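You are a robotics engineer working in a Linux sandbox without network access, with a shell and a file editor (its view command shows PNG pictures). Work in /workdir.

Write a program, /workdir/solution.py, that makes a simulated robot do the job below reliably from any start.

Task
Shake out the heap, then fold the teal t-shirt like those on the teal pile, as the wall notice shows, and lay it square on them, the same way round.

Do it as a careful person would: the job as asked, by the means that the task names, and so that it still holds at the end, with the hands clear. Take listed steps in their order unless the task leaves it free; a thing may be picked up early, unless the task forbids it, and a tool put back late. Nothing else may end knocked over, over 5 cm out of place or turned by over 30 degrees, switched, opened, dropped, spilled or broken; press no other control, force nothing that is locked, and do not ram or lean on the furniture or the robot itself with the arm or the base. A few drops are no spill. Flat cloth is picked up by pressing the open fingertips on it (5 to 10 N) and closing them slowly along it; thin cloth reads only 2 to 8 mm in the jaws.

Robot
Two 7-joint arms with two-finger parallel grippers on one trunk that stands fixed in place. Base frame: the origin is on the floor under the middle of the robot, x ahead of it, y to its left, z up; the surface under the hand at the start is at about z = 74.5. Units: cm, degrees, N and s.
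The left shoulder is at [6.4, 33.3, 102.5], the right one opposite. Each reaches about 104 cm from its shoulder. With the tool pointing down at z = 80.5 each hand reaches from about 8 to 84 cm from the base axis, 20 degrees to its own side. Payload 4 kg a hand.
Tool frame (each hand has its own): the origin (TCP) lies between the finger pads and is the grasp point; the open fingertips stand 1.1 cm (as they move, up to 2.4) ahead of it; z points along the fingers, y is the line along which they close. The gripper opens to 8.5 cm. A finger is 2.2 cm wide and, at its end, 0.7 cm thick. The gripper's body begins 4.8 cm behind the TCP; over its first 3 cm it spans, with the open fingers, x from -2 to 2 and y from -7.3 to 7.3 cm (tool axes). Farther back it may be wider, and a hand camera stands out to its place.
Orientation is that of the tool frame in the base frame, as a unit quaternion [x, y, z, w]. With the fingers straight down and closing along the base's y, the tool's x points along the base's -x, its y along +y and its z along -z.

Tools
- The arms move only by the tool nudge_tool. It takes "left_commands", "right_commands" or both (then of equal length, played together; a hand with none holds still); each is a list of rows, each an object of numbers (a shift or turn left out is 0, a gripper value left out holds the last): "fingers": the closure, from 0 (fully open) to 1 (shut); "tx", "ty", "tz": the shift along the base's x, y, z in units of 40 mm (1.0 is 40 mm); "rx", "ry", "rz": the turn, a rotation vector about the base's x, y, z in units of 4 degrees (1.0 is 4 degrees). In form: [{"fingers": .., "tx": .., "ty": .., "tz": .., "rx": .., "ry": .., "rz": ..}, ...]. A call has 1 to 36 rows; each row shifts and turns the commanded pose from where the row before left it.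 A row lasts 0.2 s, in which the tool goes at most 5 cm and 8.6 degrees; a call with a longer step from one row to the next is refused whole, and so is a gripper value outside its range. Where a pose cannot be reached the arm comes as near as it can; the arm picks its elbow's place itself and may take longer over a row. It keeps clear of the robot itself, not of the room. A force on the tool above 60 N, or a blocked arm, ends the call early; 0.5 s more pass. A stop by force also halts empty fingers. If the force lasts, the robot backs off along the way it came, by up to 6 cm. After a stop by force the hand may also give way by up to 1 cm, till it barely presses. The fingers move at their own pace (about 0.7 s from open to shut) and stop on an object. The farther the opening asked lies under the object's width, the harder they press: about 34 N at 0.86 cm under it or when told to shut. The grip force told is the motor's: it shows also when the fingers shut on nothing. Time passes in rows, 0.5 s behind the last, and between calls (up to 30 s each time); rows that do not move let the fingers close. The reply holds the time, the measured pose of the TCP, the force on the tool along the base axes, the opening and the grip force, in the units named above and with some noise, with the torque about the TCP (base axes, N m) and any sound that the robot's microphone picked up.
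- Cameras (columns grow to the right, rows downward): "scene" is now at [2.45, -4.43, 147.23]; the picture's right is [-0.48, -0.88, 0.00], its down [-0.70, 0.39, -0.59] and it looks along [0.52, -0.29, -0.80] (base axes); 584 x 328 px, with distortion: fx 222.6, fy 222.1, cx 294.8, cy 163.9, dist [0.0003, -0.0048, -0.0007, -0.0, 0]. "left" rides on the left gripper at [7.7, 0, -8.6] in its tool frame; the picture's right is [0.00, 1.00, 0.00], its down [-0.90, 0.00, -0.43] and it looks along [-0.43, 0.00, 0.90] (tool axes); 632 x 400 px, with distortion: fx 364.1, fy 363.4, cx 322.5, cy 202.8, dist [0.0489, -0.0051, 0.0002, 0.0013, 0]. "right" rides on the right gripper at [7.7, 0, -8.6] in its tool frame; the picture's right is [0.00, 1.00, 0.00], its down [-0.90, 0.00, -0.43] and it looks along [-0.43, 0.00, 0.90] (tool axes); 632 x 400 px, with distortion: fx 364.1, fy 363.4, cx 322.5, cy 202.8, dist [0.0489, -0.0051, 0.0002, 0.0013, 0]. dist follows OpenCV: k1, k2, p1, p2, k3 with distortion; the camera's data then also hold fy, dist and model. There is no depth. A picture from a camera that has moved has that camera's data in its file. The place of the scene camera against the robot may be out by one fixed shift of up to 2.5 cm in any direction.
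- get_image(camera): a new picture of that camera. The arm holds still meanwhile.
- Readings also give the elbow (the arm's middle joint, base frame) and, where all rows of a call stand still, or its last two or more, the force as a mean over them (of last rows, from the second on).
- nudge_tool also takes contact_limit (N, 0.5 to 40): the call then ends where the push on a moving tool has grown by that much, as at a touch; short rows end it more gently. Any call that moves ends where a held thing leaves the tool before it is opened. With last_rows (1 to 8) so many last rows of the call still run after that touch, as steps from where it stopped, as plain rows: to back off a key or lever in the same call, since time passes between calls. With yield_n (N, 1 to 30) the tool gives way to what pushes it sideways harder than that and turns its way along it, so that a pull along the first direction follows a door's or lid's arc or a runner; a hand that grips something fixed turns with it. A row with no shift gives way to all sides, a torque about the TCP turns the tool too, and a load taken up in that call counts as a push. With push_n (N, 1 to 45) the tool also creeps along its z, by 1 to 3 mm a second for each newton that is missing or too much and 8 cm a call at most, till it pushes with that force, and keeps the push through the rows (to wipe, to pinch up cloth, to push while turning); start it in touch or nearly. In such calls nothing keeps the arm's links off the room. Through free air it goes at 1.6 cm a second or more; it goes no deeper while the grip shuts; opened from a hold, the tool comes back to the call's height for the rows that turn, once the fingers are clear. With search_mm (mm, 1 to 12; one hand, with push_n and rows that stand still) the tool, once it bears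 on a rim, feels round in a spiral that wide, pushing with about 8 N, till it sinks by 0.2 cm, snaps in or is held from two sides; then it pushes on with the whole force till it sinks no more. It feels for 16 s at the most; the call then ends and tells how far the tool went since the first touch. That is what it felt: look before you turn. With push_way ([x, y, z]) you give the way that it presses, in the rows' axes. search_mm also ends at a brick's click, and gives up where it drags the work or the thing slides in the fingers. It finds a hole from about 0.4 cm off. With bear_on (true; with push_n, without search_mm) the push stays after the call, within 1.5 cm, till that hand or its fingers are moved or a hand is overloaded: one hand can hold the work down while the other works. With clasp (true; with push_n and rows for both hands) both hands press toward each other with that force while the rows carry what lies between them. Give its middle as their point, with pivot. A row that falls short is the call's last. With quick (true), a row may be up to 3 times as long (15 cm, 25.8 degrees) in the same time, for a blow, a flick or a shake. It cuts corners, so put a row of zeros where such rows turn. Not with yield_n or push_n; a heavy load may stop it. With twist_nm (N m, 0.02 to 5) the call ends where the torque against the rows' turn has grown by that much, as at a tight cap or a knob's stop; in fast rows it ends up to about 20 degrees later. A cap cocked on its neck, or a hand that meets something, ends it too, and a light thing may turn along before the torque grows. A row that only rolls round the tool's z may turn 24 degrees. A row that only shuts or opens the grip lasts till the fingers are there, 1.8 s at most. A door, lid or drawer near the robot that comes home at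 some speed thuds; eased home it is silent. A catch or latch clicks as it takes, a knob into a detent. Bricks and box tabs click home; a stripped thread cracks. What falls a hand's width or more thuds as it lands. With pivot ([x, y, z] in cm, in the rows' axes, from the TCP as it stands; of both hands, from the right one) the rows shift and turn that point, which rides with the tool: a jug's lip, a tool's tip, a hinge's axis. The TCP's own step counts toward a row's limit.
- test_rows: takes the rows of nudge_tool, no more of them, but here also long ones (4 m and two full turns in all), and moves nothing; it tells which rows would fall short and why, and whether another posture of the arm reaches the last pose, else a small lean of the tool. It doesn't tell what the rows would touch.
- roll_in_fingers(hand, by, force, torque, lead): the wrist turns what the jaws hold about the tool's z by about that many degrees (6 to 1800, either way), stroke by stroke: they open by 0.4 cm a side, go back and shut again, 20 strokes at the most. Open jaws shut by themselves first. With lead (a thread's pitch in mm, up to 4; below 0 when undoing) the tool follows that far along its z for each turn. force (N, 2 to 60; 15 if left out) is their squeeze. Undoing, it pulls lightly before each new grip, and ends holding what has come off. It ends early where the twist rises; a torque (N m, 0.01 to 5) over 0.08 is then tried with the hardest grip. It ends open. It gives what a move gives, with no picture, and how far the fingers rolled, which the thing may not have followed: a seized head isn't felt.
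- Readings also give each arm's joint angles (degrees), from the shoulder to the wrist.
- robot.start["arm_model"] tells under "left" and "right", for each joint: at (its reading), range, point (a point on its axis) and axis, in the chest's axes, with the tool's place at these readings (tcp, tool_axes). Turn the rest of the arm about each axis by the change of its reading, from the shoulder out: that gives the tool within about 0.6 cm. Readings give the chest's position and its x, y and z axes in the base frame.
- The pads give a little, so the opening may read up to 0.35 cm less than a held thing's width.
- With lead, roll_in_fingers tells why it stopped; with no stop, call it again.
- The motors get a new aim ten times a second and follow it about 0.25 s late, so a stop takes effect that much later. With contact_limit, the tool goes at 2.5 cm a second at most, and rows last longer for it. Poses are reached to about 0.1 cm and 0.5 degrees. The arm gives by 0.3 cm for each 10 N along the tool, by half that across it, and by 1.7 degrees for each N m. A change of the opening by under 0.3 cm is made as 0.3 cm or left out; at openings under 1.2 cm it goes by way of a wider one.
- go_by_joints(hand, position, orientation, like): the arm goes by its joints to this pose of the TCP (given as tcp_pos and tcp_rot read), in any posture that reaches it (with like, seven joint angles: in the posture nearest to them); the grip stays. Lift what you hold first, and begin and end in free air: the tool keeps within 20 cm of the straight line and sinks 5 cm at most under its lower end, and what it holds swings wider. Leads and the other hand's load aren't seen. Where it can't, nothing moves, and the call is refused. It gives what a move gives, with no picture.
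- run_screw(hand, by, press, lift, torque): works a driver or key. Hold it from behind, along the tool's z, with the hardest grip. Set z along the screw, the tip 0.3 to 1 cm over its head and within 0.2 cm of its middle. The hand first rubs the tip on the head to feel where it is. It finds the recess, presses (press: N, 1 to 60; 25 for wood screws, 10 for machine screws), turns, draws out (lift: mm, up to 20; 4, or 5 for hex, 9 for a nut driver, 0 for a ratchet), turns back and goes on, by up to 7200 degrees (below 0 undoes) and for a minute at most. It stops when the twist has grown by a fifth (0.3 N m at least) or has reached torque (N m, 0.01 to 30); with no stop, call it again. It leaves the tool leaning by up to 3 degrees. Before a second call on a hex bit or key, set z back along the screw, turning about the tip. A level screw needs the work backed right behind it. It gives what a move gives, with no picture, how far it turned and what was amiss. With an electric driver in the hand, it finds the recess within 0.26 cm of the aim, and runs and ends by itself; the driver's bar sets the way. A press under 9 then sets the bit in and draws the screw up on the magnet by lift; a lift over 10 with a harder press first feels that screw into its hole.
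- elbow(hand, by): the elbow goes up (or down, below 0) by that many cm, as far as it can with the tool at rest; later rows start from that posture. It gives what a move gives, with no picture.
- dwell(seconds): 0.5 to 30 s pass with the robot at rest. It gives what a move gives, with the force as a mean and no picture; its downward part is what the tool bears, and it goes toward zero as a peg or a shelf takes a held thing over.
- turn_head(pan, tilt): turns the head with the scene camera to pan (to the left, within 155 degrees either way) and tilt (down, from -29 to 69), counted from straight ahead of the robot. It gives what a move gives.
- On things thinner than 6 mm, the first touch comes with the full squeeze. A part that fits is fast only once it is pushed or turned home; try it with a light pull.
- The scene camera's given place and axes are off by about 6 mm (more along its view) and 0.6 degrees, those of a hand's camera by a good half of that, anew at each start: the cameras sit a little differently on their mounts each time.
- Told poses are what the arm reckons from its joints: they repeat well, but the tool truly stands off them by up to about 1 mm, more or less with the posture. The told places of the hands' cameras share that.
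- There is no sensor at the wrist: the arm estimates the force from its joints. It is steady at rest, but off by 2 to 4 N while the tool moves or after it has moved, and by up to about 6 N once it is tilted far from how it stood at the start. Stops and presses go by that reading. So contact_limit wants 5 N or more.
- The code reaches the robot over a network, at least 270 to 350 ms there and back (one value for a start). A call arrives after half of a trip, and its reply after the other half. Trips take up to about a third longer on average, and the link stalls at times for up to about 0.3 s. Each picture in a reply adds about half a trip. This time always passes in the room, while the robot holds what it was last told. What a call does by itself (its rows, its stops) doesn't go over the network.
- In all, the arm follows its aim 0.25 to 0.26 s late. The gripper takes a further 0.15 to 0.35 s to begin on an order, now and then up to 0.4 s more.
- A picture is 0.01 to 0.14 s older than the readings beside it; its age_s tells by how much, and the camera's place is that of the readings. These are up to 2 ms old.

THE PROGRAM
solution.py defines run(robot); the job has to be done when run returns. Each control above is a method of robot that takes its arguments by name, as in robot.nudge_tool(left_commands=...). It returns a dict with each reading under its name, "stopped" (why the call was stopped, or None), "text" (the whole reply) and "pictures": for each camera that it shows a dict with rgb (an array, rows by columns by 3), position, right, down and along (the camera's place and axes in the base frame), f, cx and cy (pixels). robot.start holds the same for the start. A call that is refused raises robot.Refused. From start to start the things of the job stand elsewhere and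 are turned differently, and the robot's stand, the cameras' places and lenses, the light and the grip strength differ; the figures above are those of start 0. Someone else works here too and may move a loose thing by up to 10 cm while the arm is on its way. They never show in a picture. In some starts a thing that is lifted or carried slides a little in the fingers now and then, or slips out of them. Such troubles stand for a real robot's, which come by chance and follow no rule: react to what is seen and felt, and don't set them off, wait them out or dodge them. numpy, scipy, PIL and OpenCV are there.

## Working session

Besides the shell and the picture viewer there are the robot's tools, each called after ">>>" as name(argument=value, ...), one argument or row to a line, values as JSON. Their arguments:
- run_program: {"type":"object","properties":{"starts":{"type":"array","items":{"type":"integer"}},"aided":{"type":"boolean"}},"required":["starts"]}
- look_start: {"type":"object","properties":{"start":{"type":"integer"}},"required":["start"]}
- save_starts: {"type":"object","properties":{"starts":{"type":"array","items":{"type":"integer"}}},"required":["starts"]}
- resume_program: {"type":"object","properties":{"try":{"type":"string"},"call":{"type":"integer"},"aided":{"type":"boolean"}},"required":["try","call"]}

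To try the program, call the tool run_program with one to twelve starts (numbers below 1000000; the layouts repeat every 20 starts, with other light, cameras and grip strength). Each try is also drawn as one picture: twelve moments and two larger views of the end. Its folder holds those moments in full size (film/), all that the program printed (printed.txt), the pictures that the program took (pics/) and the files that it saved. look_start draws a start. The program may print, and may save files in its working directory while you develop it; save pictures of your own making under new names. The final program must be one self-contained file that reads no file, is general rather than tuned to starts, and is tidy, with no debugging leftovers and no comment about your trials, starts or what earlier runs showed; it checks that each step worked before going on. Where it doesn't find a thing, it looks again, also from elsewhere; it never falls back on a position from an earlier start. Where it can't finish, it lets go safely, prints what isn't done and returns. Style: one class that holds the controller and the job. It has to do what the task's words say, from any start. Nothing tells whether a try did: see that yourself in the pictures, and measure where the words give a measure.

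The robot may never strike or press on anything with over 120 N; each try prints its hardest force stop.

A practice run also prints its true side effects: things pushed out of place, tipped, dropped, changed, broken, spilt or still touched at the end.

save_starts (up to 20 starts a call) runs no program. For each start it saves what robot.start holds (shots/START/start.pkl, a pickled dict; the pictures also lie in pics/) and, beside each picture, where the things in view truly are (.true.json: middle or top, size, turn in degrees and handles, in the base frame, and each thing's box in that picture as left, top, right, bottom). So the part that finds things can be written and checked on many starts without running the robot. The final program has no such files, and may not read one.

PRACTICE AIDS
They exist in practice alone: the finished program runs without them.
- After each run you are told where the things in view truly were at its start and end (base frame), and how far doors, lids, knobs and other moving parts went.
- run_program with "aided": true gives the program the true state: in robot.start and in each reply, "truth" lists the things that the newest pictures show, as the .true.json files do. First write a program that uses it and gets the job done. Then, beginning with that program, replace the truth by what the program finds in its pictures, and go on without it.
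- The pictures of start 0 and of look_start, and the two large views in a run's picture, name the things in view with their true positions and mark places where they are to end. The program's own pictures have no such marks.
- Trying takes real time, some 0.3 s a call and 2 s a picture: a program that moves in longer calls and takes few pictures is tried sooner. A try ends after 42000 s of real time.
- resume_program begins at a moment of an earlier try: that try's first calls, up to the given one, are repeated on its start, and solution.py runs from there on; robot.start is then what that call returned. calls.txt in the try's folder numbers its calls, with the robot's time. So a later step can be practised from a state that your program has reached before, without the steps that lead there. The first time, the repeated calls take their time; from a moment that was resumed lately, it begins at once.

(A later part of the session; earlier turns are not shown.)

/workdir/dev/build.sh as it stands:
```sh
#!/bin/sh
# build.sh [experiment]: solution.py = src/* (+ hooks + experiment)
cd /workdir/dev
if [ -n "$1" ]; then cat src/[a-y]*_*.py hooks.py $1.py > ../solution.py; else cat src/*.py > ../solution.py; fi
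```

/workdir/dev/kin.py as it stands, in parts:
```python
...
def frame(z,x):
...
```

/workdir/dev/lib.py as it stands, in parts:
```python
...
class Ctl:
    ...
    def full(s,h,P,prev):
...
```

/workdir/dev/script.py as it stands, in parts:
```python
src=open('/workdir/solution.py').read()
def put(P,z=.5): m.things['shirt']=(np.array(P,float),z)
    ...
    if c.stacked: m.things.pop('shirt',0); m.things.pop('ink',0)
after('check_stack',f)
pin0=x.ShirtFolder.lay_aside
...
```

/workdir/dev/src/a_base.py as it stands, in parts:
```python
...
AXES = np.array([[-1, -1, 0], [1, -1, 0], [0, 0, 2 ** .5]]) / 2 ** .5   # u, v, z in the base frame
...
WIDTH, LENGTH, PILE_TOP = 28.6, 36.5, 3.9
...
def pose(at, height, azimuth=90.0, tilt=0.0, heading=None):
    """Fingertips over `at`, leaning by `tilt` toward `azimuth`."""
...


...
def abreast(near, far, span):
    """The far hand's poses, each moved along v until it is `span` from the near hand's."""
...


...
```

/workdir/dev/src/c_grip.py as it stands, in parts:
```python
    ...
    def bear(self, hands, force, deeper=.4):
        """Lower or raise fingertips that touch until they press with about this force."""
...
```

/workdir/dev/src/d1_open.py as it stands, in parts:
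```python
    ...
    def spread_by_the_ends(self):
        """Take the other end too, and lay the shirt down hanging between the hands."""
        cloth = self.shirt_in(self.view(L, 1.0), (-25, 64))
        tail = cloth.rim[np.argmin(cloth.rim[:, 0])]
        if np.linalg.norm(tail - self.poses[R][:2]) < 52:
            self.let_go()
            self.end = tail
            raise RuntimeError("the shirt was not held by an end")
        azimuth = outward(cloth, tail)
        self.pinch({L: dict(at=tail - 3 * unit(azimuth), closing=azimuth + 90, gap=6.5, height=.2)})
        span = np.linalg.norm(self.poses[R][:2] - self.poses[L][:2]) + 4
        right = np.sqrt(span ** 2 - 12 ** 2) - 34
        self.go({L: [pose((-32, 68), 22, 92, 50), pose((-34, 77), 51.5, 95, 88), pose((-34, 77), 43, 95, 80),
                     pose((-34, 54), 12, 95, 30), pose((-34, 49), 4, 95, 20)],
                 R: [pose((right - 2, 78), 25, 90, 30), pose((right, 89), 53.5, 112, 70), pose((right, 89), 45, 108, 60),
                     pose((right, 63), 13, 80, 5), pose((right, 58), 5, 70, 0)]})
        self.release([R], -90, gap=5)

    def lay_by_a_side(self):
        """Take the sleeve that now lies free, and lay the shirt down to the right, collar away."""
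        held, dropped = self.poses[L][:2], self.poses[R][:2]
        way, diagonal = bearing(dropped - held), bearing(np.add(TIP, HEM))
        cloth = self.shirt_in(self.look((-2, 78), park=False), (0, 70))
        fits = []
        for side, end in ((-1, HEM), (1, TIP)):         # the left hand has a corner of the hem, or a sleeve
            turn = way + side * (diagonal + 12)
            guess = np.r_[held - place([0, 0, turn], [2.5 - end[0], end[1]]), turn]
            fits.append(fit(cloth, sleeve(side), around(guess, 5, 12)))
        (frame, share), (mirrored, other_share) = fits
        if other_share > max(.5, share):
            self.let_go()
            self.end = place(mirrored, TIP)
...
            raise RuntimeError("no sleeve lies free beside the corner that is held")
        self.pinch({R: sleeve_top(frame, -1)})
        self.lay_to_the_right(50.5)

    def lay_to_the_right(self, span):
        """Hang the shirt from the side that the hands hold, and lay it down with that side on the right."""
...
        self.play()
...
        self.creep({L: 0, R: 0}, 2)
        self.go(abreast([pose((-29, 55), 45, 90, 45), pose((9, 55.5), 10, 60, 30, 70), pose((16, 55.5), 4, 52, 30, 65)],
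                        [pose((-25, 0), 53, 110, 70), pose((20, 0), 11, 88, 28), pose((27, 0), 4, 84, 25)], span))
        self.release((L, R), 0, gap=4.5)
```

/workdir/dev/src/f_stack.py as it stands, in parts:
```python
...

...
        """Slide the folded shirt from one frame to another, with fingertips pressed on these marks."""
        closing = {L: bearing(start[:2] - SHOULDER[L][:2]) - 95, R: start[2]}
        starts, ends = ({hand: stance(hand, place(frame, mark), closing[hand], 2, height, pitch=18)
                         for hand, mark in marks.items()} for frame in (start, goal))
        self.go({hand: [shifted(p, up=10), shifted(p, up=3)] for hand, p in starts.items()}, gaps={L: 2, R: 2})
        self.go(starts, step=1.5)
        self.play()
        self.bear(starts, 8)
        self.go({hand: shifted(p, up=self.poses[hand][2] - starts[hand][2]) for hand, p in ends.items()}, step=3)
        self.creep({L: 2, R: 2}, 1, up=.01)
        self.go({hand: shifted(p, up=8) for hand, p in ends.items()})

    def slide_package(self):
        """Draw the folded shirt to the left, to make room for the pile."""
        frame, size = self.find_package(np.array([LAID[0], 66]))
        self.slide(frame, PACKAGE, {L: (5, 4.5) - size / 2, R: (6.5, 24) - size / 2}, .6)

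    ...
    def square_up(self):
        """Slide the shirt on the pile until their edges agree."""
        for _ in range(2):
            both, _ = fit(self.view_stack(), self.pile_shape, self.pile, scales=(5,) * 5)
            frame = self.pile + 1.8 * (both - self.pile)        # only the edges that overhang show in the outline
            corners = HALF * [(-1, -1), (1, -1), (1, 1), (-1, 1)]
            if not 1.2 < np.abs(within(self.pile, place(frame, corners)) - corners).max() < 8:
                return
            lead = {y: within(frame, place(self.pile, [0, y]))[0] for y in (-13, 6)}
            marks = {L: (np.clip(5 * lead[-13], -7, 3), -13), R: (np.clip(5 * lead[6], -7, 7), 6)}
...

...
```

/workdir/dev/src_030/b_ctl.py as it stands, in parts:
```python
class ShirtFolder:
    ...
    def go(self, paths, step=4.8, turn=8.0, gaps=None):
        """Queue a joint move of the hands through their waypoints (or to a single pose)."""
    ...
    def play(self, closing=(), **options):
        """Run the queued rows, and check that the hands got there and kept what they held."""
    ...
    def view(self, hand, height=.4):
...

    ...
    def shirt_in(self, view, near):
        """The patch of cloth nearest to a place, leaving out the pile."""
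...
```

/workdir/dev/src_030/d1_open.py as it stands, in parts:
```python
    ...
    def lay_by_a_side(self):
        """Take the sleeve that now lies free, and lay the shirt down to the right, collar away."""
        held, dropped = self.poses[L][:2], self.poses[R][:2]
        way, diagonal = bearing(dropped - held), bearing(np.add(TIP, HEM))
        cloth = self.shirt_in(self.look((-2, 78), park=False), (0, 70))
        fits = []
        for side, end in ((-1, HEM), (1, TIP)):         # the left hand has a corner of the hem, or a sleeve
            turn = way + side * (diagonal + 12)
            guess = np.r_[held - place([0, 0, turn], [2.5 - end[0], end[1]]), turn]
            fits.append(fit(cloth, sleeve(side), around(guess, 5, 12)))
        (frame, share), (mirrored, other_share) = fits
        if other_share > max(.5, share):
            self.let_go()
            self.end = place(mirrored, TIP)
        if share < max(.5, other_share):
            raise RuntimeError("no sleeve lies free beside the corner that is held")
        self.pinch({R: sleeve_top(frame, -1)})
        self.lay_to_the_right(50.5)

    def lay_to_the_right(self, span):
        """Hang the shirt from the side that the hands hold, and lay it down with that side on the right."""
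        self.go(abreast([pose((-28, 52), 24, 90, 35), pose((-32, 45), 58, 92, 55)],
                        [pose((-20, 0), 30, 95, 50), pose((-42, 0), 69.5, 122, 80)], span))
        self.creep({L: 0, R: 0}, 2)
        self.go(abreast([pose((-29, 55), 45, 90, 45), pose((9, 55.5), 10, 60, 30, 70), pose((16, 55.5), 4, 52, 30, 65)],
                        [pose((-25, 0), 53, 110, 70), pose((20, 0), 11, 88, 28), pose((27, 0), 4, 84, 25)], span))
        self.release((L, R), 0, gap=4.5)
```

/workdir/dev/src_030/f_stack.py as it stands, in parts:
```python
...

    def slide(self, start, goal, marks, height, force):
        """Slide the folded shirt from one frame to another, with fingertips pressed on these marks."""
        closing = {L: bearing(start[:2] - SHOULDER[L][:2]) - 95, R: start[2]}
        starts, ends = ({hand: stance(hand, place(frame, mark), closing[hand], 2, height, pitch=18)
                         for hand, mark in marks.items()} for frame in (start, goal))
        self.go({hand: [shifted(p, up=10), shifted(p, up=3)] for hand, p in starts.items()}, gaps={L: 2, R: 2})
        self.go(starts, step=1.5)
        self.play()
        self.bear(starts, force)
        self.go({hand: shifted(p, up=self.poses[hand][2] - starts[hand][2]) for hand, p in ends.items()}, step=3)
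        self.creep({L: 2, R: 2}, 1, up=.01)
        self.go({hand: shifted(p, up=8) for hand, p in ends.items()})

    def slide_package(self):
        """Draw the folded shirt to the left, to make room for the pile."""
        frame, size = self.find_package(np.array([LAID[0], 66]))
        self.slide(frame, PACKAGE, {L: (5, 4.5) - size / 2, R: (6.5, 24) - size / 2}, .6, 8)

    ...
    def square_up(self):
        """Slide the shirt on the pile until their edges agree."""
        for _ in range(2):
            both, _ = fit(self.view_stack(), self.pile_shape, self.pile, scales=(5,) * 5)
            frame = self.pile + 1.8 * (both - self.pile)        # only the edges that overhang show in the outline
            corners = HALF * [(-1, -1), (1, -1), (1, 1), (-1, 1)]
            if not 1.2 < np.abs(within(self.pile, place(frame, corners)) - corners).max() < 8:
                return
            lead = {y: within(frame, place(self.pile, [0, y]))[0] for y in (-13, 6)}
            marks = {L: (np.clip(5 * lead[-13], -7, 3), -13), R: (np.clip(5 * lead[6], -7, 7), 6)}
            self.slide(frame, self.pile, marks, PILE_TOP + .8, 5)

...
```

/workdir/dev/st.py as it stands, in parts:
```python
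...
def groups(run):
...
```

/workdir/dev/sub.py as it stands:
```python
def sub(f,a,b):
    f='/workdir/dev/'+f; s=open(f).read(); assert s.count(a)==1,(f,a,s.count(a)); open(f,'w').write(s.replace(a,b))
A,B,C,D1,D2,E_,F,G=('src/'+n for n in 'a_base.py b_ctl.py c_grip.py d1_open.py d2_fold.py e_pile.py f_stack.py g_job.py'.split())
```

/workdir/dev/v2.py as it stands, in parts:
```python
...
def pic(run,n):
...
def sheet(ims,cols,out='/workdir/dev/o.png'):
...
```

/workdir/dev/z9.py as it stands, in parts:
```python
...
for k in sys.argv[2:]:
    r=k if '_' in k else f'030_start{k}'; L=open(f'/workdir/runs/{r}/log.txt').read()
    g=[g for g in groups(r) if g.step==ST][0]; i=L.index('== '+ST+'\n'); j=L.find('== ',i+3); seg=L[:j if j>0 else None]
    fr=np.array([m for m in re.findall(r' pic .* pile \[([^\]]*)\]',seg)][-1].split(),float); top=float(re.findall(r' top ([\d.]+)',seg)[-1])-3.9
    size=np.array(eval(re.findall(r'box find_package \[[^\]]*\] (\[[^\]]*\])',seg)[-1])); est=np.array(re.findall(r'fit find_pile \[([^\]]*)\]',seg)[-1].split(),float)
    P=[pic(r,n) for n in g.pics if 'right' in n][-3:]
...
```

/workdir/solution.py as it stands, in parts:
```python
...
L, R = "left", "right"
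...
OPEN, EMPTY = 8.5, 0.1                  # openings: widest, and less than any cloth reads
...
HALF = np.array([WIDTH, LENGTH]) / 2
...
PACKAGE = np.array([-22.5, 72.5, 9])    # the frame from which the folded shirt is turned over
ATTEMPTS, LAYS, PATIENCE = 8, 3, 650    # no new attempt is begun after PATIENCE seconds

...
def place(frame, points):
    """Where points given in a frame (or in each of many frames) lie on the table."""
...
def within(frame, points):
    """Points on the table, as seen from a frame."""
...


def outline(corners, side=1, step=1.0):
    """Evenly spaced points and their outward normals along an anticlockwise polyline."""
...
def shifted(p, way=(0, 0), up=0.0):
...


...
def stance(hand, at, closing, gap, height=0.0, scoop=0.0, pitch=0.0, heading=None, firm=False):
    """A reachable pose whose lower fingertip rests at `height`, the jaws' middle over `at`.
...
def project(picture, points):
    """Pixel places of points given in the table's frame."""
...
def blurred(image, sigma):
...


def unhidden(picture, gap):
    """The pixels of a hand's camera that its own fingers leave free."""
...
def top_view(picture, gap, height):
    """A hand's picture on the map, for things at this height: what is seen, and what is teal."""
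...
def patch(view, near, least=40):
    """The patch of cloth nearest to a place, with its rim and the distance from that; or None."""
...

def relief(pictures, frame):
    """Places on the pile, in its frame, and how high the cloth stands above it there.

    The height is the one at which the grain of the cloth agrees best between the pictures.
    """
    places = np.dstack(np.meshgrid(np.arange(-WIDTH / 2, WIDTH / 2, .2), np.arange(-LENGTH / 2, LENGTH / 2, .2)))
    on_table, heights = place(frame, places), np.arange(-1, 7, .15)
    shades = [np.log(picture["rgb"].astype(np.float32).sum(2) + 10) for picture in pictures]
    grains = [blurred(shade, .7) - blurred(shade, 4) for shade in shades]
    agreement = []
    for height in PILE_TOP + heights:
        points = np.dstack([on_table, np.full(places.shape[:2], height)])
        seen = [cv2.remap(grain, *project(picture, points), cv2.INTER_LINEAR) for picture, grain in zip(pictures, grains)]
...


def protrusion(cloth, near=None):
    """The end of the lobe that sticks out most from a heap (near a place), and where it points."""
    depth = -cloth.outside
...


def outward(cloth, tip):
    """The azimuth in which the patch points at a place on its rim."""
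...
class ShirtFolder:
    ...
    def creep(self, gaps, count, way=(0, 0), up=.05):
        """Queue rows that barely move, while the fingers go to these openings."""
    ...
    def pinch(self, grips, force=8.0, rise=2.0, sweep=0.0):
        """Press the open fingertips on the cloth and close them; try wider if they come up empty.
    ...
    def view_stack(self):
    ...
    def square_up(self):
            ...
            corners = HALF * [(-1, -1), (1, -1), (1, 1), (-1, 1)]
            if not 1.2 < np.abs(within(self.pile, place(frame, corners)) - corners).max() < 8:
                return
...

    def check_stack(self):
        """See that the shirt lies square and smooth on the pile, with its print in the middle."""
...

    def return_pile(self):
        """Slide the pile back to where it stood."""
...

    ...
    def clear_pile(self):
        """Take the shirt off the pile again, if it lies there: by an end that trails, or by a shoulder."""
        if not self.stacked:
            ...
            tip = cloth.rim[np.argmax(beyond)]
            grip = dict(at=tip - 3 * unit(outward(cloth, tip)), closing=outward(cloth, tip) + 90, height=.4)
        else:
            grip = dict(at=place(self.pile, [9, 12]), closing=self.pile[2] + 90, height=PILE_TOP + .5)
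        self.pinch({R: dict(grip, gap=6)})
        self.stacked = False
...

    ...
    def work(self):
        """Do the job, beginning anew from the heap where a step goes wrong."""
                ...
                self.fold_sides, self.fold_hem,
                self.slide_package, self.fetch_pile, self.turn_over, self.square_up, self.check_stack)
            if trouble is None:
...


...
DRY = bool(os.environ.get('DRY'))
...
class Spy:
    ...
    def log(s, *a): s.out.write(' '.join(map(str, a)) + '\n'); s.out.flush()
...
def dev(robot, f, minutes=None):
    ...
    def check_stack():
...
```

```bash
cd /workdir; for k in 52 53 54 55 56 57 58 59 60 61 62 63; do echo "--- $k"; grep -A4 "== lay_to_the_right" runs/030_start$k/log.txt | grep -E "^#|!" | head -2 | cut -c1-230; done; grep -h "fit lay_by_a_side" runs/030_start*/log.txt | paste - - | cut -c1-130
```

```text
--- 52
#26[79.9|3413] look<find_side(33) L[-2.8 55.3 20.9] F[ 0  1 -2] g0.53 q68,45,11,62,-11,40,2 R[  6.  104.8  24.3] F[-2  2 -2] g0.44 q-46,42,-19,70,25,31,-21
#27[87.4|3546] look<find_side(33) L[-28.   38.   16.1] F[ 1  0 -1] g4.51 q51,31,11,90,-11,45,15 R[-16.1  56.3  50.9] F[-2  3 -1] g8.47 q-3,16,-36,52,31,106,-66
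--- 53
#24[77.2|3278] look<find_side(33) L[-2.9 55.3 20.9] F[0 3 1] g0.51 q68,45,10,61,-10,41,1 R[  5.8 104.9  24.2] F[ 2 -1 -1] g0.35 q-46,42,-20,69,25,31,-21
#25[85.5|3438] look<find_side(33) L[-27.9  38.1  15.9] F[1 1 1] g4.51 q52,31,13,91,-12,45,16 R[-16.   56.4  50.9] F[3 1 2] g8.51 q-3,16,-35,52,31,105,-65
--- 54
#24[77.0|3435] look<find_side(34) L[-2.9 56.1 21.5] F[ 2 13  1] g0.51 q67,45,8,61,-8,40,0 R[  5.5 104.3  24. ] F[ -1 -15   0] g0.40 q-45,42,-19,70,24,32,-21
#25[85.2|3609] look<find_side(33) L[-28.   37.3  15.5] F[0 0 1] g4.52 q48,31,8,91,-8,45,13 R[-15.8  56.9  51. ] F[ 1 -1 -1] g8.51 q-3,15,-35,52,31,105,-65
--- 55
#23[76.9|3385] look<find_side(33) L[-2.9 55.4 21. ] F[2 0 0] g0.61 q70,46,14,61,-14,41,3 R[  5.8 104.7  24.2] F[1 0 0] g0.49 q-44,41,-16,70,20,30,-18
#24[85.1|3546] look<find_side(33) L[-28.1  37.9  16. ] F[1 1 0] g4.47 q52,31,13,91,-13,45,17 R[-16.   56.5  50.9] F[3 0 1] g8.47 q0,16,-31,51,30,106,-64
--- 56
#26[82.4|3279] look<find_side(33) L[-3.  55.5 21.2] F[2 0 1] g0.35 q64,45,1,61,0,40,-5 R[  5.8 104.7  24.3] F[-3 -1  0] g0.20 q-45,41,-18,70,23,30,-20
#27[90.7|3423] look<find_side(33) L[-27.9  37.9  15.8] F[ 2 -1  0] g4.47 q43,31,-1,90,-2,44,8 R[-16.   56.5  50.8] F[ 0  1 -1] g8.53 q-1,15,-32,52,30,105,-65
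--- 57
#25[80.4|3487] look<find_side(33) L[-2.9 55.6 21.2] F[-1  6  3] g0.40 q60,46,-6,61,8,40,-10 R[  5.8 104.6  24.2] F[-1 -4 -2] g0.36 q-45,41,-18,70,24,31,-21
#26[88.6|3642] look<find_side(33) L[-28.   37.8  15.7] F[-3 -2  1] g4.48 q40,31,-7,90,4,45,3 R[-16.   56.8  50.8] F[ 1  0 -1] g8.52 q-3,15,-35,53,30,104,-65
--- 58
#25[80.3|3363] look<find_side(33) L[-3.  55.4 20.9] F[-1  0  2] g0.56 q68,45,10,62,-9,40,0 R[  6.  104.8  24.2] F[-2  0  0] g0.48 q-45,42,-18,69,23,31,-20
#26[88.0|3502] look<find_side(33) L[-28.   37.9  16. ] F[ 0  1 -1] g4.56 q50,31,9,90,-10,46,14 R[-16.1  56.3  50.9] F[ 1 -1  2] g8.48 q-2,16,-35,52,31,106,-65
--- 59
#25[77.0|3704] look<find_side(33) L[ 0.  55.4 18.2] F[2 1 0] g0.65 q69,48,9,59,-10,40,1 R[  9.4 104.8  20.8] F[-1  0  0] g0.27 q-48,44,-20,69,25,32,-20
#26[85.0|3833] look<find_side(32) L[-27.9  38.1  16. ] F[ 0 -1  1] g4.51 q49,30,9,90,-9,45,13 R[-16.1  56.4  50.9] F[0 1 0] g8.48 q-4,16,-38,52,32,106,-66
--- 60
#24[78.1|3367] look<find_side(33) L[-2.9 55.8 21.4] F[2 9 4] g0.67 q60,46,-7,61,8,40,-10 R[  5.7 104.5  24.2] F[ 0 -8 -1] g0.36 q-44,41,-17,70,21,31,-18
#25[85.8|3535] look<find_side(33) L[-28.1  37.6  15.7] F[0 1 1] g4.48 q39,31,-7,90,4,45,4 R[-15.8  56.6  51. ] F[1 0 0] g8.48 q-2,15,-34,53,31,105,-65
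--- 61
#26[83.0|3628] look<find_side(33) L[-3.1 56.7 22. ] F[ 4 28  0] g0.83 q58,46,-12,60,16,39,-15 R[  5.1 103.5  23.8] F[ -6 -32   0] g0.38 q-43,41,-17,70,21,32,-19
#27[84.6|3702] look<find_side(33) L[ 3.  56.3 16.8] F[ 2 18  2] g0.83 q61,53,-14,54,15,42,-13 R[ 14.2 100.8  16.5] F[ -3 -19  13] g0.38 q-48,45,-15,68,19,42,-16
--- 62
#24[79.3|3272] look<find_side(33) L[-3.  55.4 20.9] F[ 1  1 -1] g0.61 q69,45,12,62,-14,41,3 R[  5.9 104.7  24.1] F[1 0 0] g0.48 q-44,41,-16,70,20,30,-18
#25[87.0|3462] look<find_side(33) L[-28.   37.9  16. ] F[ 1 -1  0] g4.49 q51,31,12,90,-11,45,15 R[-16.   56.4  51. ] F[2 3 0] g8.47 q0,15,-32,52,30,105,-64
--- 63
#26[78.2|3495] look<find_side(33) L[-2.9 55.3 21. ] F[ 1  1 -2] g0.69 q69,45,13,62,-14,40,3 R[  6.1 104.7  24.1] F[-2  1  3] g0.69 q-45,41,-19,70,24,31,-21
#27[86.5|3655] look<find_side(33) L[-28.1  38.1  16. ] F[ 1  0 -1] g4.47 q52,31,13,90,-12,45,16 R[-16.3  56.6  51.1] F[-2  2  2] g8.49 q-3,16,-36,52,31,105,-65
   fit lay_by_a_side [-15.9  23.8 -40.6] 0.86	   fit lay_by_a_side [39.1 40.3 70.6] 0.31
   fit lay_by_a_side [-18.4  21.2 -35.3] 0.9	   fit lay_by_a_side [42.8 59.2 79.8] 0.3
   fit lay_by_a_side [-16.5  10.4 -24.9] 0.88	   fit lay_by_a_side [35.9 55.2 84.9] 0.19
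   fit lay_by_a_side [-16.1  23.8 -38.6] 0.73	   fit lay_by_a_side [41.1 49.8 85.4] 0.31
   fit lay_by_a_side [-19.7  20.4 -33.8] 0.91	   fit lay_by_a_side [40.5 60.9 81. ] 0.28
   fit lay_by_a_side [-24.7  29.9 -55.2] 0.57	   fit lay_by_a_side [18.6 26.2 41.6] 0.4
   fit lay_by_a_side [-17.6  21.7 -38.5] 0.87	   fit lay_by_a_side [41.8 51.9 90.4] 0.29
   fit lay_by_a_side [-39.3  34.5 -70.7] 0.4	   fit lay_by_a_side [19.4 21.3 44.9] 0.76
   fit lay_by_a_side [-20.3  26.  -43.6] 0.72	   fit lay_by_a_side [36.7 40.4 71.1] 0.29
   fit lay_by_a_side [-27.5  28.1 -43.5] 0.75	   fit lay_by_a_side [37.6 54.8 70.5] 0.34
   fit lay_by_a_side [-18.4  21.3 -36.4] 0.88	   fit lay_by_a_side [40.7 53.8 92.9] 0.3
   fit lay_by_a_side [-37.2  33.9 -80.8] 0.63	   fit lay_by_a_side [33.4 27.  62.8] 0.45
   fit lay_by_a_side [-22.2  16.6 -35.7] 0.93	   fit lay_by_a_side [40.3 58.  85.3] 0.29
   fit lay_by_a_side [-35.3  18.6 -56.1] 0.66	   fit lay_by_a_side [22.7 26.4 60.2] 0.2
   fit lay_by_a_side [-15.2  21.3 -30.5] 0.86	   fit lay_by_a_side [42.3 65.6 81.8] 0.33
   fit lay_by_a_side [-18.8  24.1 -36.8] 0.91	   fit lay_by_a_side [41.9 57.9 73.1] 0.31
   fit lay_by_a_side [-18.2  24.1 -37.6] 0.81	   fit lay_by_a_side [40.  54.  90.1] 0.36
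   fit lay_by_a_side [-18.6  16.9 -52.9] 0.63	   fit lay_by_a_side [31.  21.7 55.7] 0.35
```

```bash
cd /workdir/dev; cat > e11.py <<'EOF'
from sub import *
# first lay: ease the span where the side is taut
sub(D1,"""        self.go(abreast([pose((-28, 52), 24, 90, 35), pose((-32, 45), 58, 92, 55)],
                        [pose((-20, 0), 30, 95, 50), pose((-42, 0), 69.5, 122, 80)], span))
""","""        self.go(abreast([pose((-28, 52), 24, 90, 35)], [pose((-20, 0), 30, 95, 50)], span))
        self.play()
        tension = AXES[1] @ np.subtract(self.reading["left_ft_force"], self.reading["right_ft_force"]) / 2
        span -= np.clip((tension - 4) / 7, 0, 5)
        self.go(abreast([pose((-32, 45), 58, 92, 55)], [pose((-42, 0), 69.5, 122, 80)], span))
""")
sub(D1,"""        if share < max(.5, other_share):
""","""        if share < max(.5, other_share) or frame[2] < -65:
""")
# hang: returns the far end
sub(D1,"""        cloth = self.shirt_in(self.view(L, 1.0), (-25, 64))
        tail = cloth.rim[np.argmin(cloth.rim[:, 0])]
        if np.linalg.norm(tail - self.poses[R][:2]) < 52:
""","""        cloth = self.shirt_in(self.view(L, 1.0), (-25, 64))
        tail = cloth.rim[np.argmin(cloth.rim[:, 0])]
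        if np.linalg.norm(tail - self.poses[R][:2]) < 52:
""")
# slide: per hand height
sub(F,"""    def slide(self, start, goal, marks, height, force):""","""    def slide(self, start, goal, marks, height):""")
sub(F,"self.bear(starts, force)","self.bear(starts, 8)")
sub(F,"size / 2}, .6, 8)","size / 2}, .6)")
sub(F,"self.slide(frame, self.pile, marks, PILE_TOP + .8, 5)","self.slide(frame, self.pile, marks, PILE_TOP + .6)")
EOF
PYTHONPATH=. python3 e11.py; cd ..; for k in 52 53 54 55 56 57 58 59 60 61 62 63; do grep -h -E "spread_by_the_ends|hang_and_shake" runs/030_start$k/log.txt | grep -E "^#" | grep -E "pinch<spread" | awk -v k=$k '{print k, $0}' | cut -c1-110 | awk 'NR%2==0'; done; grep -h "went wrong" runs/030_start*/log.txt | sort | uniq -c; awk '/^== clear_pile/{n++} n>=2' runs/030_start57/log.txt | grep -v "pic " | cut -c1-140 | head -40
```

```text
52 #20[54.5|1792] pinch<spread_by_the_ends(9) L[-29.3  78.2   1.4] F[-2  2 -1] g0.53
53 #18[50.8|1434] pinch<spread_by_the_ends(9) L[-32.   62.4   1.9] F[1 2 0] g0.51
54 #18[50.3|1470] pinch<spread_by_the_ends(9) L[-28.3  58.4   2.2] F[-1 -1  2] g0.51
55 #17[51.9|1717] pinch<spread_by_the_ends(9) L[-31.8  68.1   2.3] F[2 1 0] g0.61
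56 #19[54.8|1572] pinch<spread_by_the_ends(9) L[-29.5  60.2   1.9] F[ 3 -1  0] g0.35
56 #91[286.2|7494] pinch<spread_by_the_ends(9) L[-28.8  63.5   2.2] F[ 2 -3  0] g0.61
57 #18[52.6|1680] pinch<spread_by_the_ends(9) L[-34.3  58.9   2. ] F[2 1 4] g0.52
57 #157[434.8|10334] pinch<spread_by_the_ends(9) L[-30.5  66.7   2.2] F[ 0 -1  4] g0.40
58 #19[55.1|1734] pinch<spread_by_the_ends(9) L[-30.4  72.    2.2] F[1 2 2] g0.56
59 #18[48.5|2041] pinch<spread_by_the_ends(9) L[-20.1  64.6   1.9] F[0 0 1] g0.65
60 #18[53.4|1591] pinch<spread_by_the_ends(9) L[-31.5  65.    2.3] F[2 1 2] g0.73
60 #156[428.8|10233] pinch<spread_by_the_ends(9) L[-34.4  61.4   1.8] F[0 1 3] g0.76
61 #19[55.0|1694] pinch<spread_by_the_ends(9) L[-31.4  60.3   1.9] F[-1 -1  0] g0.90
61 #49[158.7|5591] pinch<spread_by_the_ends(11) L[-21.2  64.8   0.7] F[-1  1  5] g6.59 q30,83,-38,27,4,54,64
61 #79[254.9|8434] pinch<spread_by_the_ends(11) L[-36.3  65.6   0.4] F[-2 -2  5] g6.56 q59,81,29,31,13,50,-73
62 #18[54.0|1718] pinch<spread_by_the_ends(9) L[-31.8  62.7   2. ] F[ 1  0 -1] g0.65
63 #20[52.5|1836] pinch<spread_by_the_ends(9) L[-31.   66.8   1.1] F[2 0 3] g0.72
63 #147[396.1|9716] pinch<spread_by_the_ends(9) L[-30.5  69.2   1.5] F[ 2 -3  0] g0.57
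      4 A step went wrong (check stack: forced).
      1 A step went wrong (fold sides: a move was stopped: stopped in row 4 (right hand): the arm was blocked; the commanded pose is now the measured one).
      3 A step went wrong (fold sides: the shirt does not lie open).
      2 A step went wrong (spread by the ends: the shirt was not held by an end).
== clear_pile
#111[301.7|7318] look<clear_pile(3) R[ 0.2 68.5 50.9] F[ 0  1 -1] g8.52
   grips [('r', [13.9, 88.3], [0.0, -0.0, 14.0])]
#113[306.0|7389] pinch<clear_pile(14) R[13.9 88.3  4.2] F[ 1  0 10] g6.12 q-46,54,-12,66,11,61,-87
#114[308.6|7637] pinch<clear_pile(9) R[14.2 88.5  5.5] F[ 0  0 -1] g0.44
== lay_aside
== let_go
#115[311.0|7794] let_go<lay_aside(7) L[-28.  38.  16.] F[-2 -1  2] g4.52
#116[318.8|8174] lay_aside<clear_pile(35) R[-32.   62.    6.1] F[ 0 -1  1] g0.40 q11,45,-13,87,37,40,-71
== let_go
#117[321.3|8257] let_go<clear_pile(8) L[-28.  38.  16.] F[ 0 -1  1] g4.52 R[-32.   61.9  12. ] F[0 1 0] g4.52
#118[325.3|8285] look<view_pile(12) R[ 8.  68.6 50.9] F[ 1 -2 -1] g8.52 q-29,2,-3,66,5,91,-18
   fit find_pile [ 8.5 74.5 14. ] 0.83
== return_pile
#120[330.2|8300] push_pile<move_pile(13) R[-8.9 71.9  4.2] F[1 1 1] g8.52 q6,53,11,74,14,67,-127
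#121[332.9|8307] push_pile<move_pile(1) R[-9.1 72.  -0.4] F[2 0 0] g8.52
#122[338.6|8335] push_pile<move_pile(23) R[41.9 77.4 -0.4] F[ 2 -1  1] g8.52 q-47,47,15,103,30,22,-90
#123[342.4|8346] look<view_pile(13) R[59.2 74.7 51. ] F[-1  1 -2] g8.52 q-98,32,-29,27,14,97,36
   fit find_pile [57.6 81.4 19.2] 0.87
== hang_and_shake
#125[347.7|8360] look<find_heap(15) R[-9.9 69.  51. ] F[0 0 0] g8.52 q-26,22,-49,46,36,104,-51
#127[351.3] joints right like[-11.  17. -18.  46.  18. 104. -51.] q[-14.  18. -22.  47.  23. 100. -44.] None
#128[353.0|8377] look<find_heap(4) R[-25.   78.6  51. ] F[ 0 -1 -1] g8.52
#130[355.5|8385] look<find_heap(5) R[-25.  58.  51.] F[-1  1  0] g8.52
#132[358.4|8395] look<find_heap(7) R[-25.  90.  51.] F[ 1  0 -1] g8.52
   grips [('r', [-30.5, 60.8], [0.0, -0.0, 89.0])]
#134[363.7|8483] pinch<hang_and_shake(15) R[-30.6  60.9  -0.1] F[ 2  0 11] g7.00 q0,57,-22,72,23,55,-72
#135[366.3|8657] pinch<hang_and_shake(9) R[-30.1  61.    1.3] F[0 1 2] g0.76
#136[370.7|8858] hang_and_shake<attempt(17) R[-35.9  68.   80. ] F[ 0  1 -5] g0.72 q-1,16,-30,43,41,49,-26
#137[375.7|9069] hang_and_shake<attempt(12) R[-36.1  68.   80. ] F[ 1  0 -4] g0.72 q-2,16,-32,44,42,48,-27
#138[381.7|9334] hang_and_shake<attempt(25) L[-31.   52.1  30.1] F[-3  0  3] g8.52 q36,34,-10,63,6,53,-1 R[31.1 64.  11.1] F[-1 -1 -1] g0.68
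== spread_by_the_ends
== let_go
#140[385.4|9475] let_go<spread_by_the_ends(11) L[-28.   37.9  16. ] F[-2  0  1] g8.52 q36,31,-12,90,7,44,1 R[31.  64.  11.9] F[-1  0  0] g4.
== lay_aside
== let_go
#141[387.6|9481] let_go<attempt(7) L[-28.   38.   15.9] F[-2  1  2] g8.52 R[31.  64.  12.3] F[ 0 -1  0] g4.48
A step went wrong (spread by the ends: the shirt was not held by an end).
== clear_pile
#142[390.7|9489] look<view_pile(11) R[57.6 75.3 50.9] F[0 1 1] g8.48 q-80,30,21,28,-20,99,45
```

```bash
cd /workdir/dev; cat > e12.py <<'EOF'
from sub import *
sub(D1,"self.poses[R][:2]) < 52:","self.poses[R][:2]) < 58:")
sub(A,"ATTEMPTS, LAYS, PATIENCE = 8, 3, 650    #","ATTEMPTS, LAYS, PATIENCE = 12, 3, 650   #")
s=open('/workdir/dev/'+A).read(); i=s.index('def relief('); j=s.index('def protrusion(')
open('/workdir/dev/'+A,'w').write(s[:i]+'''def grain(picture):
    """The fine pattern of the cloth in a hand's picture, with bold edges toned down."""
    shade = np.log(picture["rgb"].astype(np.float32).sum(2) + 10)
    fine = blurred(shade, .7) - blurred(shade, 3)
    return unhidden(picture, OPEN) * fine / np.sqrt(blurred(fine ** 2, 2) + 1e-6)


def relief(pictures, frame):
    """Places on the pile, in its frame, and how high the cloth stands above it there.

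    The height is the one at which the grain of the cloth agrees best between the pictures.
    """
    places = np.dstack(np.meshgrid(*(np.arange(1 - half, half - 1, .2) for half in HALF)))
    on_table, heights = place(frame, places), np.arange(-1, 7, .15)
    grains = [grain(picture) for picture in pictures]
    agreement = []
    for height in PILE_TOP + heights:
        points = np.dstack([on_table, np.full(places.shape[:2], height)])
        seen = [cv2.remap(pattern, *project(picture, points), cv2.INTER_LINEAR)
                for picture, pattern in zip(pictures, grains)]
        agreement.append(sum(seen[i] * seen[j] for i in range(len(seen)) for j in range(i)))
    best = ndimage.gaussian_filter(np.array(agreement), (1, 5, 5)).argmax(0)
    return places, blurred(ndimage.median_filter(heights[best], 9), 2)


def humps(places, heights):
    """The tops of the humps that stand out of a relief, the highest first."""
    tops = (heights == ndimage.maximum_filter(heights, 25)) & (heights > np.median(heights) + 1.4)
    spots = []
    for spot in places[tops][np.argsort(-heights[tops])]:
        if all(np.linalg.norm(spot - other) > 3 for other in spots):
            spots.append(spot)
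    return spots[:5]


'''+s[j:])
s=open('/workdir/dev/'+F).read(); i=s.index('    def check_stack('); j=s.index('    def return_pile(')
open('/workdir/dev/'+F,'w').write(s[:i]+'''    def pat(self, spots, gap):
        """Press the fingertips on the stack at these places in the pile's frame."""
        for spot in spots:
            down = stance(R, place(self.pile, spot), self.pile[2] + 90, gap, PILE_TOP + .45)
            self.go({R: shifted(down, up=6)}, gaps={R: gap})
            self.go({R: down}, step=2.1)
            self.creep({R: gap}, 1, up=.01)
            self.go({R: shifted(down, up=6)}, step=3.1)
        self.play()

    def survey_stack(self):
        """Look at the stack from three places: its patch and its relief."""
        cloth = self.view_stack()
        self.pile_shape = outline(within(self.pile, cloth.rim))
        pictures = [self.picture(R)]
        for way, up in ((10, -3), -10), ((-20, 0), 0):
            self.go({R: shifted(self.poses[R], way, up)})
            self.play()
            pictures.append(self.picture(R))
        return (cloth, *relief(pictures, self.pile))

    def smooth_stack(self):
        """Pat the shirt flat, and see that it lies square on the pile with its print in the middle."""
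        self.pat([(x, y) for x in (-11.5, -6, 0, 5.5, 11.5) for y in (-13, -2, 9) if x or y > 0], gap=5)
        cloth, places, heights = self.survey_stack()
        for _ in range(2):
            spots = humps(places, heights)
            if spots:
                self.pat(spots, gap=2.5)
                cloth, places, heights = self.survey_stack()
        inner = np.all(np.abs(places) < HALF - 3, axis=-1) & (places[..., 1] < 6)
        faults = {"it overhangs the pile": (np.abs(self.pile_shape[0]) - HALF).max() > 2.7,
                  "it leaves part of the pile bare": np.mean(heights[inner] > .3) < .88,
                  "its collar is off the middle": abs(within(self.pile, cloth.ink).mean(0)[0]) > 3.5,
                  "part of it stands up": np.percentile(heights, 99) - np.median(heights) > 2.3}
        if any(faults.values()):
            raise RuntimeError(", ".join(fault for fault, found in faults.items() if found))

'''+s[j:])
sub(G,"self.square_up, self.check_stack)","self.square_up, self.smooth_stack)")
sub(G,"by an end that trails, or by a shoulder.","by an end that trails, or by the nape.")
sub(G,"closing=outward(cloth, tip) + 90, height=.4)","closing=outward(cloth, tip) + 90, gap=6, height=.4)")
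sub(G,"dict(at=place(self.pile, [9, 12]), closing=self.pile[2] + 90, height=PILE_TOP + .5)","dict(at=place(self.pile, [0, 14]), closing=self.pile[2], gap=4.5, height=PILE_TOP + .2)")
sub(G,"self.pinch({R: dict(grip, gap=6)})","self.pinch({R: grip})")
sub(F,"if not 1.2 < np.abs","if not 1.6 < np.abs")
EOF
PYTHONPATH=. python3 e12.py; ./build.sh; sed -i "s/after('check_stack',f)/after('smooth_stack',f)/" script.py; head -12 v2.py | cut -c1-200
cat > z10.py <<'EOF'
from st import *
import importlib.util
sp=importlib.util.spec_from_file_location('sol','/workdir/solution.py'); y=importlib.util.module_from_spec(sp); sp.loader.exec_module(y)
ims=[]
for k in sys.argv[1:]:
    r=f'030_start{k}'; L=open(f'/workdir/runs/{r}/log.txt').read(); ST='squared'
    g=[g for g in groups(r) if g.step==ST][0]; i=L.index('== '+ST+'\n'); j=L.find('== ',i+3); seg=L[:j if j>0 else None]
    top=float(re.findall(r' top ([\d.]+)',seg)[-1])-3.9; est=np.array(re.findall(r'fit find_pile \[([^\]]*)\]',seg)[-1].split(),float)
    P=[pic(r,n) for n in g.pics if 'right' in n][-3:]; pl,H=y.relief(P,est); inner=np.all(np.abs(pl)<y.HALF-3,axis=-1)&(pl[...,1]<6)
    cl=y.patch(y.top_view(P[0],8.5,4.2),est[:2],least=300)
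    print(k,'true %.1f max %.1f p99 %.1f med %.1f cover %.2f ink %.1f'%(top,H.max(),np.percentile(H,99),np.median(H),(H[inner]>.3).mean(),y.within(est,cl.ink).mean(0)[0]),np.round(y.humps(pl,H)).tolist())
    ims.append(cv2.resize(cv2.applyColorMap(np.clip(H[::-1]/6*255,0,255).astype(np.uint8),cv2.COLORMAP_JET)[...,::-1],None,fx=1.5,fy=1.5))
sheet(ims,5)
EOF
timeout 200 python3 z10.py 52 53 54 55 57 58 59 60 62 63
```

```text
"""viewer for the final-style code: from v2 import *; x = module of src/*"""
import glob,json,types,os,sys
import numpy as np,cv2
from PIL import Image
x=types.ModuleType('x'); exec(''.join(open(f).read() for f in sorted(glob.glob('/workdir/dev/src/[a-y]*_*.py'))),x.__dict__)
np.set_printoptions(precision=1,suppress=True,linewidth=170)
def pic(run,n):
    f=glob.glob(f'/workdir/runs/{run}/pics/{n:03d}_*.png') if isinstance(n,int) else [f'/workdir/runs/{run}/pics/{n}.png']
    p=json.load(open(f[0][:-4]+'.json')); p['rgb']=np.array(Image.open(f[0]).convert('RGB')); return p
def draw(v,box,pts=(),sc=2,label='',grid=True):
    im=np.where(v.seen[...,None],v.rgb,v.rgb*.4); im=(255*(im/255)**.75).clip(0,255).astype(np.uint8)
    c=lambda p:(np.asarray(p)-x.MAP_CORNER)*x.PIXELS
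52 true 4.5 max 3.9 p99 3.6 med 2.0 cover 1.00 ink 0.3 [[11.0, -10.0], [13.0, -17.0], [7.0, 5.0]]
53 true 3.9 max 3.4 p99 3.0 med 1.8 cover 1.00 ink -1.6 [[-13.0, -17.0]]
54 true 5.1 max 5.0 p99 4.8 med 2.3 cover 1.00 ink -0.2 [[12.0, -15.0]]
55 true 4.7 max 4.2 p99 4.1 med 2.0 cover 1.00 ink -0.2 [[11.0, -15.0], [13.0, -8.0]]
57 true 4.1 max 5.3 p99 4.3 med 2.8 cover 1.00 ink -0.8 [[7.0, -17.0], [6.0, -4.0], [13.0, -4.0], [12.0, -13.0]]
58 true 3.7 max 5.1 p99 3.2 med 2.0 cover 1.00 ink -0.0 [[3.0, -17.0]]
59 true 4.0 max 6.5 p99 3.4 med 2.0 cover 1.00 ink -1.1 [[7.0, -17.0], [5.0, -7.0]]
60 true 3.9 max 4.1 p99 4.0 med 2.7 cover 1.00 ink -0.8 []
62 true 3.7 max 3.4 p99 3.3 med 2.3 cover 1.00 ink 0.0 []
63 true 4.3 max 5.3 p99 3.9 med 2.6 cover 1.00 ink -0.6 [[5.0, -16.0]]
```

View /workdir/dev/o.png

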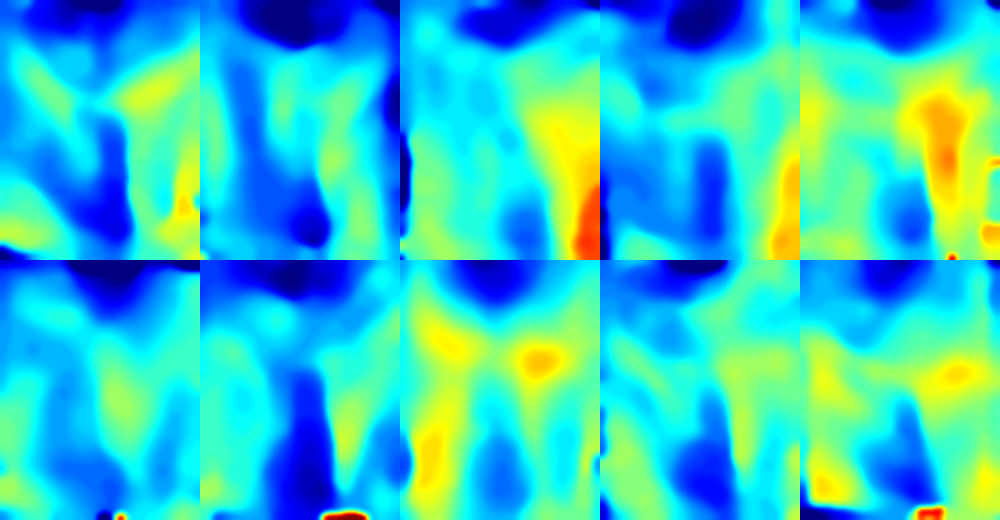

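```bash
cd /workdir/dev; cat > e13.py <<'EOF'
from sub import *
sub(A,"(np.arange(1 - half, half - 1, .2) for half in HALF)","(np.arange(-half, half, .2) for half in HALF - (1, 2.7))")
sub(D1,"""        if share < max(.5, other_share) or frame[2] < -65:
""","""        if share < max(.5, other_share) or frame[2] < -65:
""")
EOF
PYTHONPATH=. python3 e13.py
cat > x31.py <<'EOF'
def job(c):
    if DRY: globals()['relief']=lambda P,f,r=relief:(lambda pl,H:(pl,2+1.6*np.exp(-((pl-(6,-4))**2).sum(-1)/9)))(*r(P,f))
    c.work()
def run(robot): dev(robot,job)
EOF
./build.sh x31; (DRY=1 timeout 250 python3 dry2.py 3 > /tmp/d3.txt 2>&1 &  DRY=1 FAIL=smooth_stack:1 timeout 250 python3 dry2.py 1 > /tmp/d1.txt 2>&1; wait); grep -v "pic " /tmp/d3.txt | grep -E "lay_to_the|pat|survey|slide|wrong|Not done|clear |Error|push_pile" | cut -c1-170 | tail -42; echo; grep -E "wrong|Not done|Error|clear_pile" /tmp/d1.txt | cut -c1-170 | head; tail -2 /tmp/d1.txt | cut -c1-150; ./build.sh; awk 'length>120' ../solution.py | wc -l; python3 -m pyflakes ../solution.py 2>&1 | head
```

```text
   ! clear (38.7, 1.9, 2.3, 0) j6 [31. 51.] dq 26
#24[69.0|3] lay_to_the_right<lay_by_a_side(6) L[-28.  52.  24.] F[0 0 0] g0.40 q49,33,7,80,-9,33,7 R[-20.  101.5  30. ] F[0 0 0] g0.40 q-8,46,0,55,39,41,-53
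#57[160.5|9] slide<slide_package(13) L[-25.8  52.1   0.9] F[0 0 0] g2.00 q40,58,-10,67,7,38,9 R[-24.1  71.6   0.9] F[0 0 0] g2.00 q2,51,-9,84,35,40,-79
#58[161.6|9] bear<slide(1) L[-25.8  52.1   0.5] F[0 0 0] g2.00 q40,58,-10,68,7,37,9 R[-24.1  71.6   0.5] F[0 0 0] g2.00 q2,52,-9,84,35,39,-79
#64[178.7|10] push_pile<move_pile(15) R[85.8 74.7  4.1] F[0 0 0] g8.50 q-92,73,5,28,14,62,-51
#65[179.8|10] push_pile<move_pile(1) R[85.8 74.7 -0.4] F[0 0 0] g8.50 q-92,76,5,28,14,59,-52
#66[185.3|10] push_pile<move_pile(23) R[34.1 81.7 -1. ] F[0 0 0] g8.50 q-64,52,-7,81,7,47,-66
#69[192.9|11] push_pile<move_pile(13) R[34.8 78.9  3.5] F[0 0 0] g8.50 q-67,46,-8,85,8,49,-65
#70[194.0|11] push_pile<move_pile(1) R[34.8 78.9 -0.9] F[0 0 0] g8.50 q-66,50,-7,87,8,44,-65
#71[196.7|11] push_pile<move_pile(9) R[27.1 78.2 -1. ] F[0 0 0] g8.50 q-58,48,-7,92,8,40,-73
   ! clear (18.3, 1.8, 0.0, 20) j6 [ 7. 67.] dq 20
#82[227.2|13] slide<square_up(14) L[ 8.3 59.8  5. ] F[0 0 0] g2.00 q67,72,-9,30,8,49,2 R[ 2.1 78.   4.8] F[0 0 0] g2.00 q-34,37,-11,108,22,19,-22
#83[228.3|13] bear<slide(1) L[ 8.3 59.8  4.6] F[0 0 0] g2.00 q67,73,-9,30,8,49,2 R[ 2.1 78.   4.4] F[0 0 0] g2.00 q-33,37,-10,108,22,18,-22
#86[240.3|14] pat<smooth_stack(31) R[-4.1 77.6 10. ] F[0 0 0] g5.00 q-34,45,-26,78,20,62,64
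#87[247.4|14] pat<smooth_stack(31) R[ 0.3 82.5  8. ] F[0 0 0] g5.00 q-38,49,-25,72,21,63,71
#88[254.5|14] pat<smooth_stack(31) R[ 6.1 83.9  4. ] F[0 0 0] g5.00 q-22,50,19,76,-17,57,-77
#89[261.6|14] pat<smooth_stack(31) R[11.5 85.2  7. ] F[0 0 0] g5.00 q-28,48,19,73,-16,61,-72
#90[268.5|15] pat<smooth_stack(30) R[17.3 86.7 10. ] F[0 0 0] g5.00 q-34,47,20,69,-16,66,-67
#95[277.5|15] survey_stack<smooth_stack(4) R[18.3 66.2 41. ] F[0 0 0] g8.50 q-54,-7,-7,93,-4,72,3
#97[279.8|15] survey_stack<smooth_stack(5) R[-1.7 66.2 41. ] F[0 0 0] g8.50 q-38,3,-32,84,14,75,-40
#99[284.3|15] pat<smooth_stack(16) R[15.2 72.8 10.3] F[0 0 0] g2.50 q-47,31,-10,99,7,50,-87
#103[289.9|16] survey_stack<smooth_stack(4) R[18.3 66.2 41. ] F[0 0 0] g8.50 q-64,-7,-15,93,-5,72,4
#105[292.2|16] survey_stack<smooth_stack(5) R[-1.7 66.2 41. ] F[0 0 0] g8.50 q-47,4,-42,84,15,75,-41
#107[296.7|16] pat<smooth_stack(16) R[15.2 72.8 10.3] F[0 0 0] g2.50 q-52,32,-18,99,13,50,-92
#111[302.3|16] survey_stack<smooth_stack(4) R[18.3 66.2 41. ] F[0 0 0] g8.50 q-74,-7,-24,92,-7,73,6
#113[304.6|16] survey_stack<smooth_stack(5) R[-1.7 66.2 41. ] F[0 0 0] g8.50 q-57,5,-53,83,17,76,-42
#115[308.5|17] push_pile<move_pile(13) R[-9.8 74.8  4.1] F[0 0 0] g8.50 q-12,59,-24,67,42,78,-142
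#116[309.6|17] push_pile<move_pile(1) R[-9.8 74.8 -0.4] F[0 0 0] g8.50 q-12,62,-23,68,43,74,-144
#117[313.7|17] push_pile<move_pile(16) R[19.2 78.6 -0.4] F[0 0 0] g8.50 q-40,53,-17,90,47,56,-137
#121[324.9|17] push_pile<move_pile(14) R[19.3 75.1  4.1] F[0 0 0] g8.50 q-36,44,-11,97,40,54,-133
#122[326.0|17] push_pile<move_pile(1) R[19.3 75.1 -0.4] F[0 0 0] g8.50 q-35,49,-9,98,43,49,-137
#123[330.1|17] push_pile<move_pile(16) R[48.2 77.7 -0.4] F[0 0 0] g8.50 q-65,52,-6,88,45,44,-112

A step went wrong (smooth stack: a move was stopped: test).
#88[249.9|15] look<clear_pile(33) R[-1.9 73.3 32.8] F[0 0 0] g8.50 q-58,35,-76,75,43,88,175
A step went wrong (clear pile: a place is out of reach).
#90[256.5|15] look<clear_pile(17) R[-1.7 73.  34.1] F[0 0 0] g8.50 q-59,40,-88,74,51,95,175
A step went wrong (clear pile: a place is out of reach).
#92[262.9|15] look<clear_pile(16) R[-1.6 72.8 35.4] F[0 0 0] g8.50 q-58,46,-100,73,60,103,175
A step went wrong (clear pile: a place is out of reach).
#94[269.1|15] look<clear_pile(15) R[-1.5 72.6 36.7] F[0 0 0] g8.50 q-56,52,-110,72,69,112,175
A step went wrong (clear pile: a place is out of reach).
#96[275.3|15] look<clear_pile(15) R[-2.4 72.6 38. ] F[0 0 0] g8.50 q-53,55,-118,71,75,117,175
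   ! clear (45.8, 2.3, 2.9, 0) j6 [ 44. 117.] dq 0
Not done: the pile is not back in its place.
12
python3.13: No module named pyflakes
```

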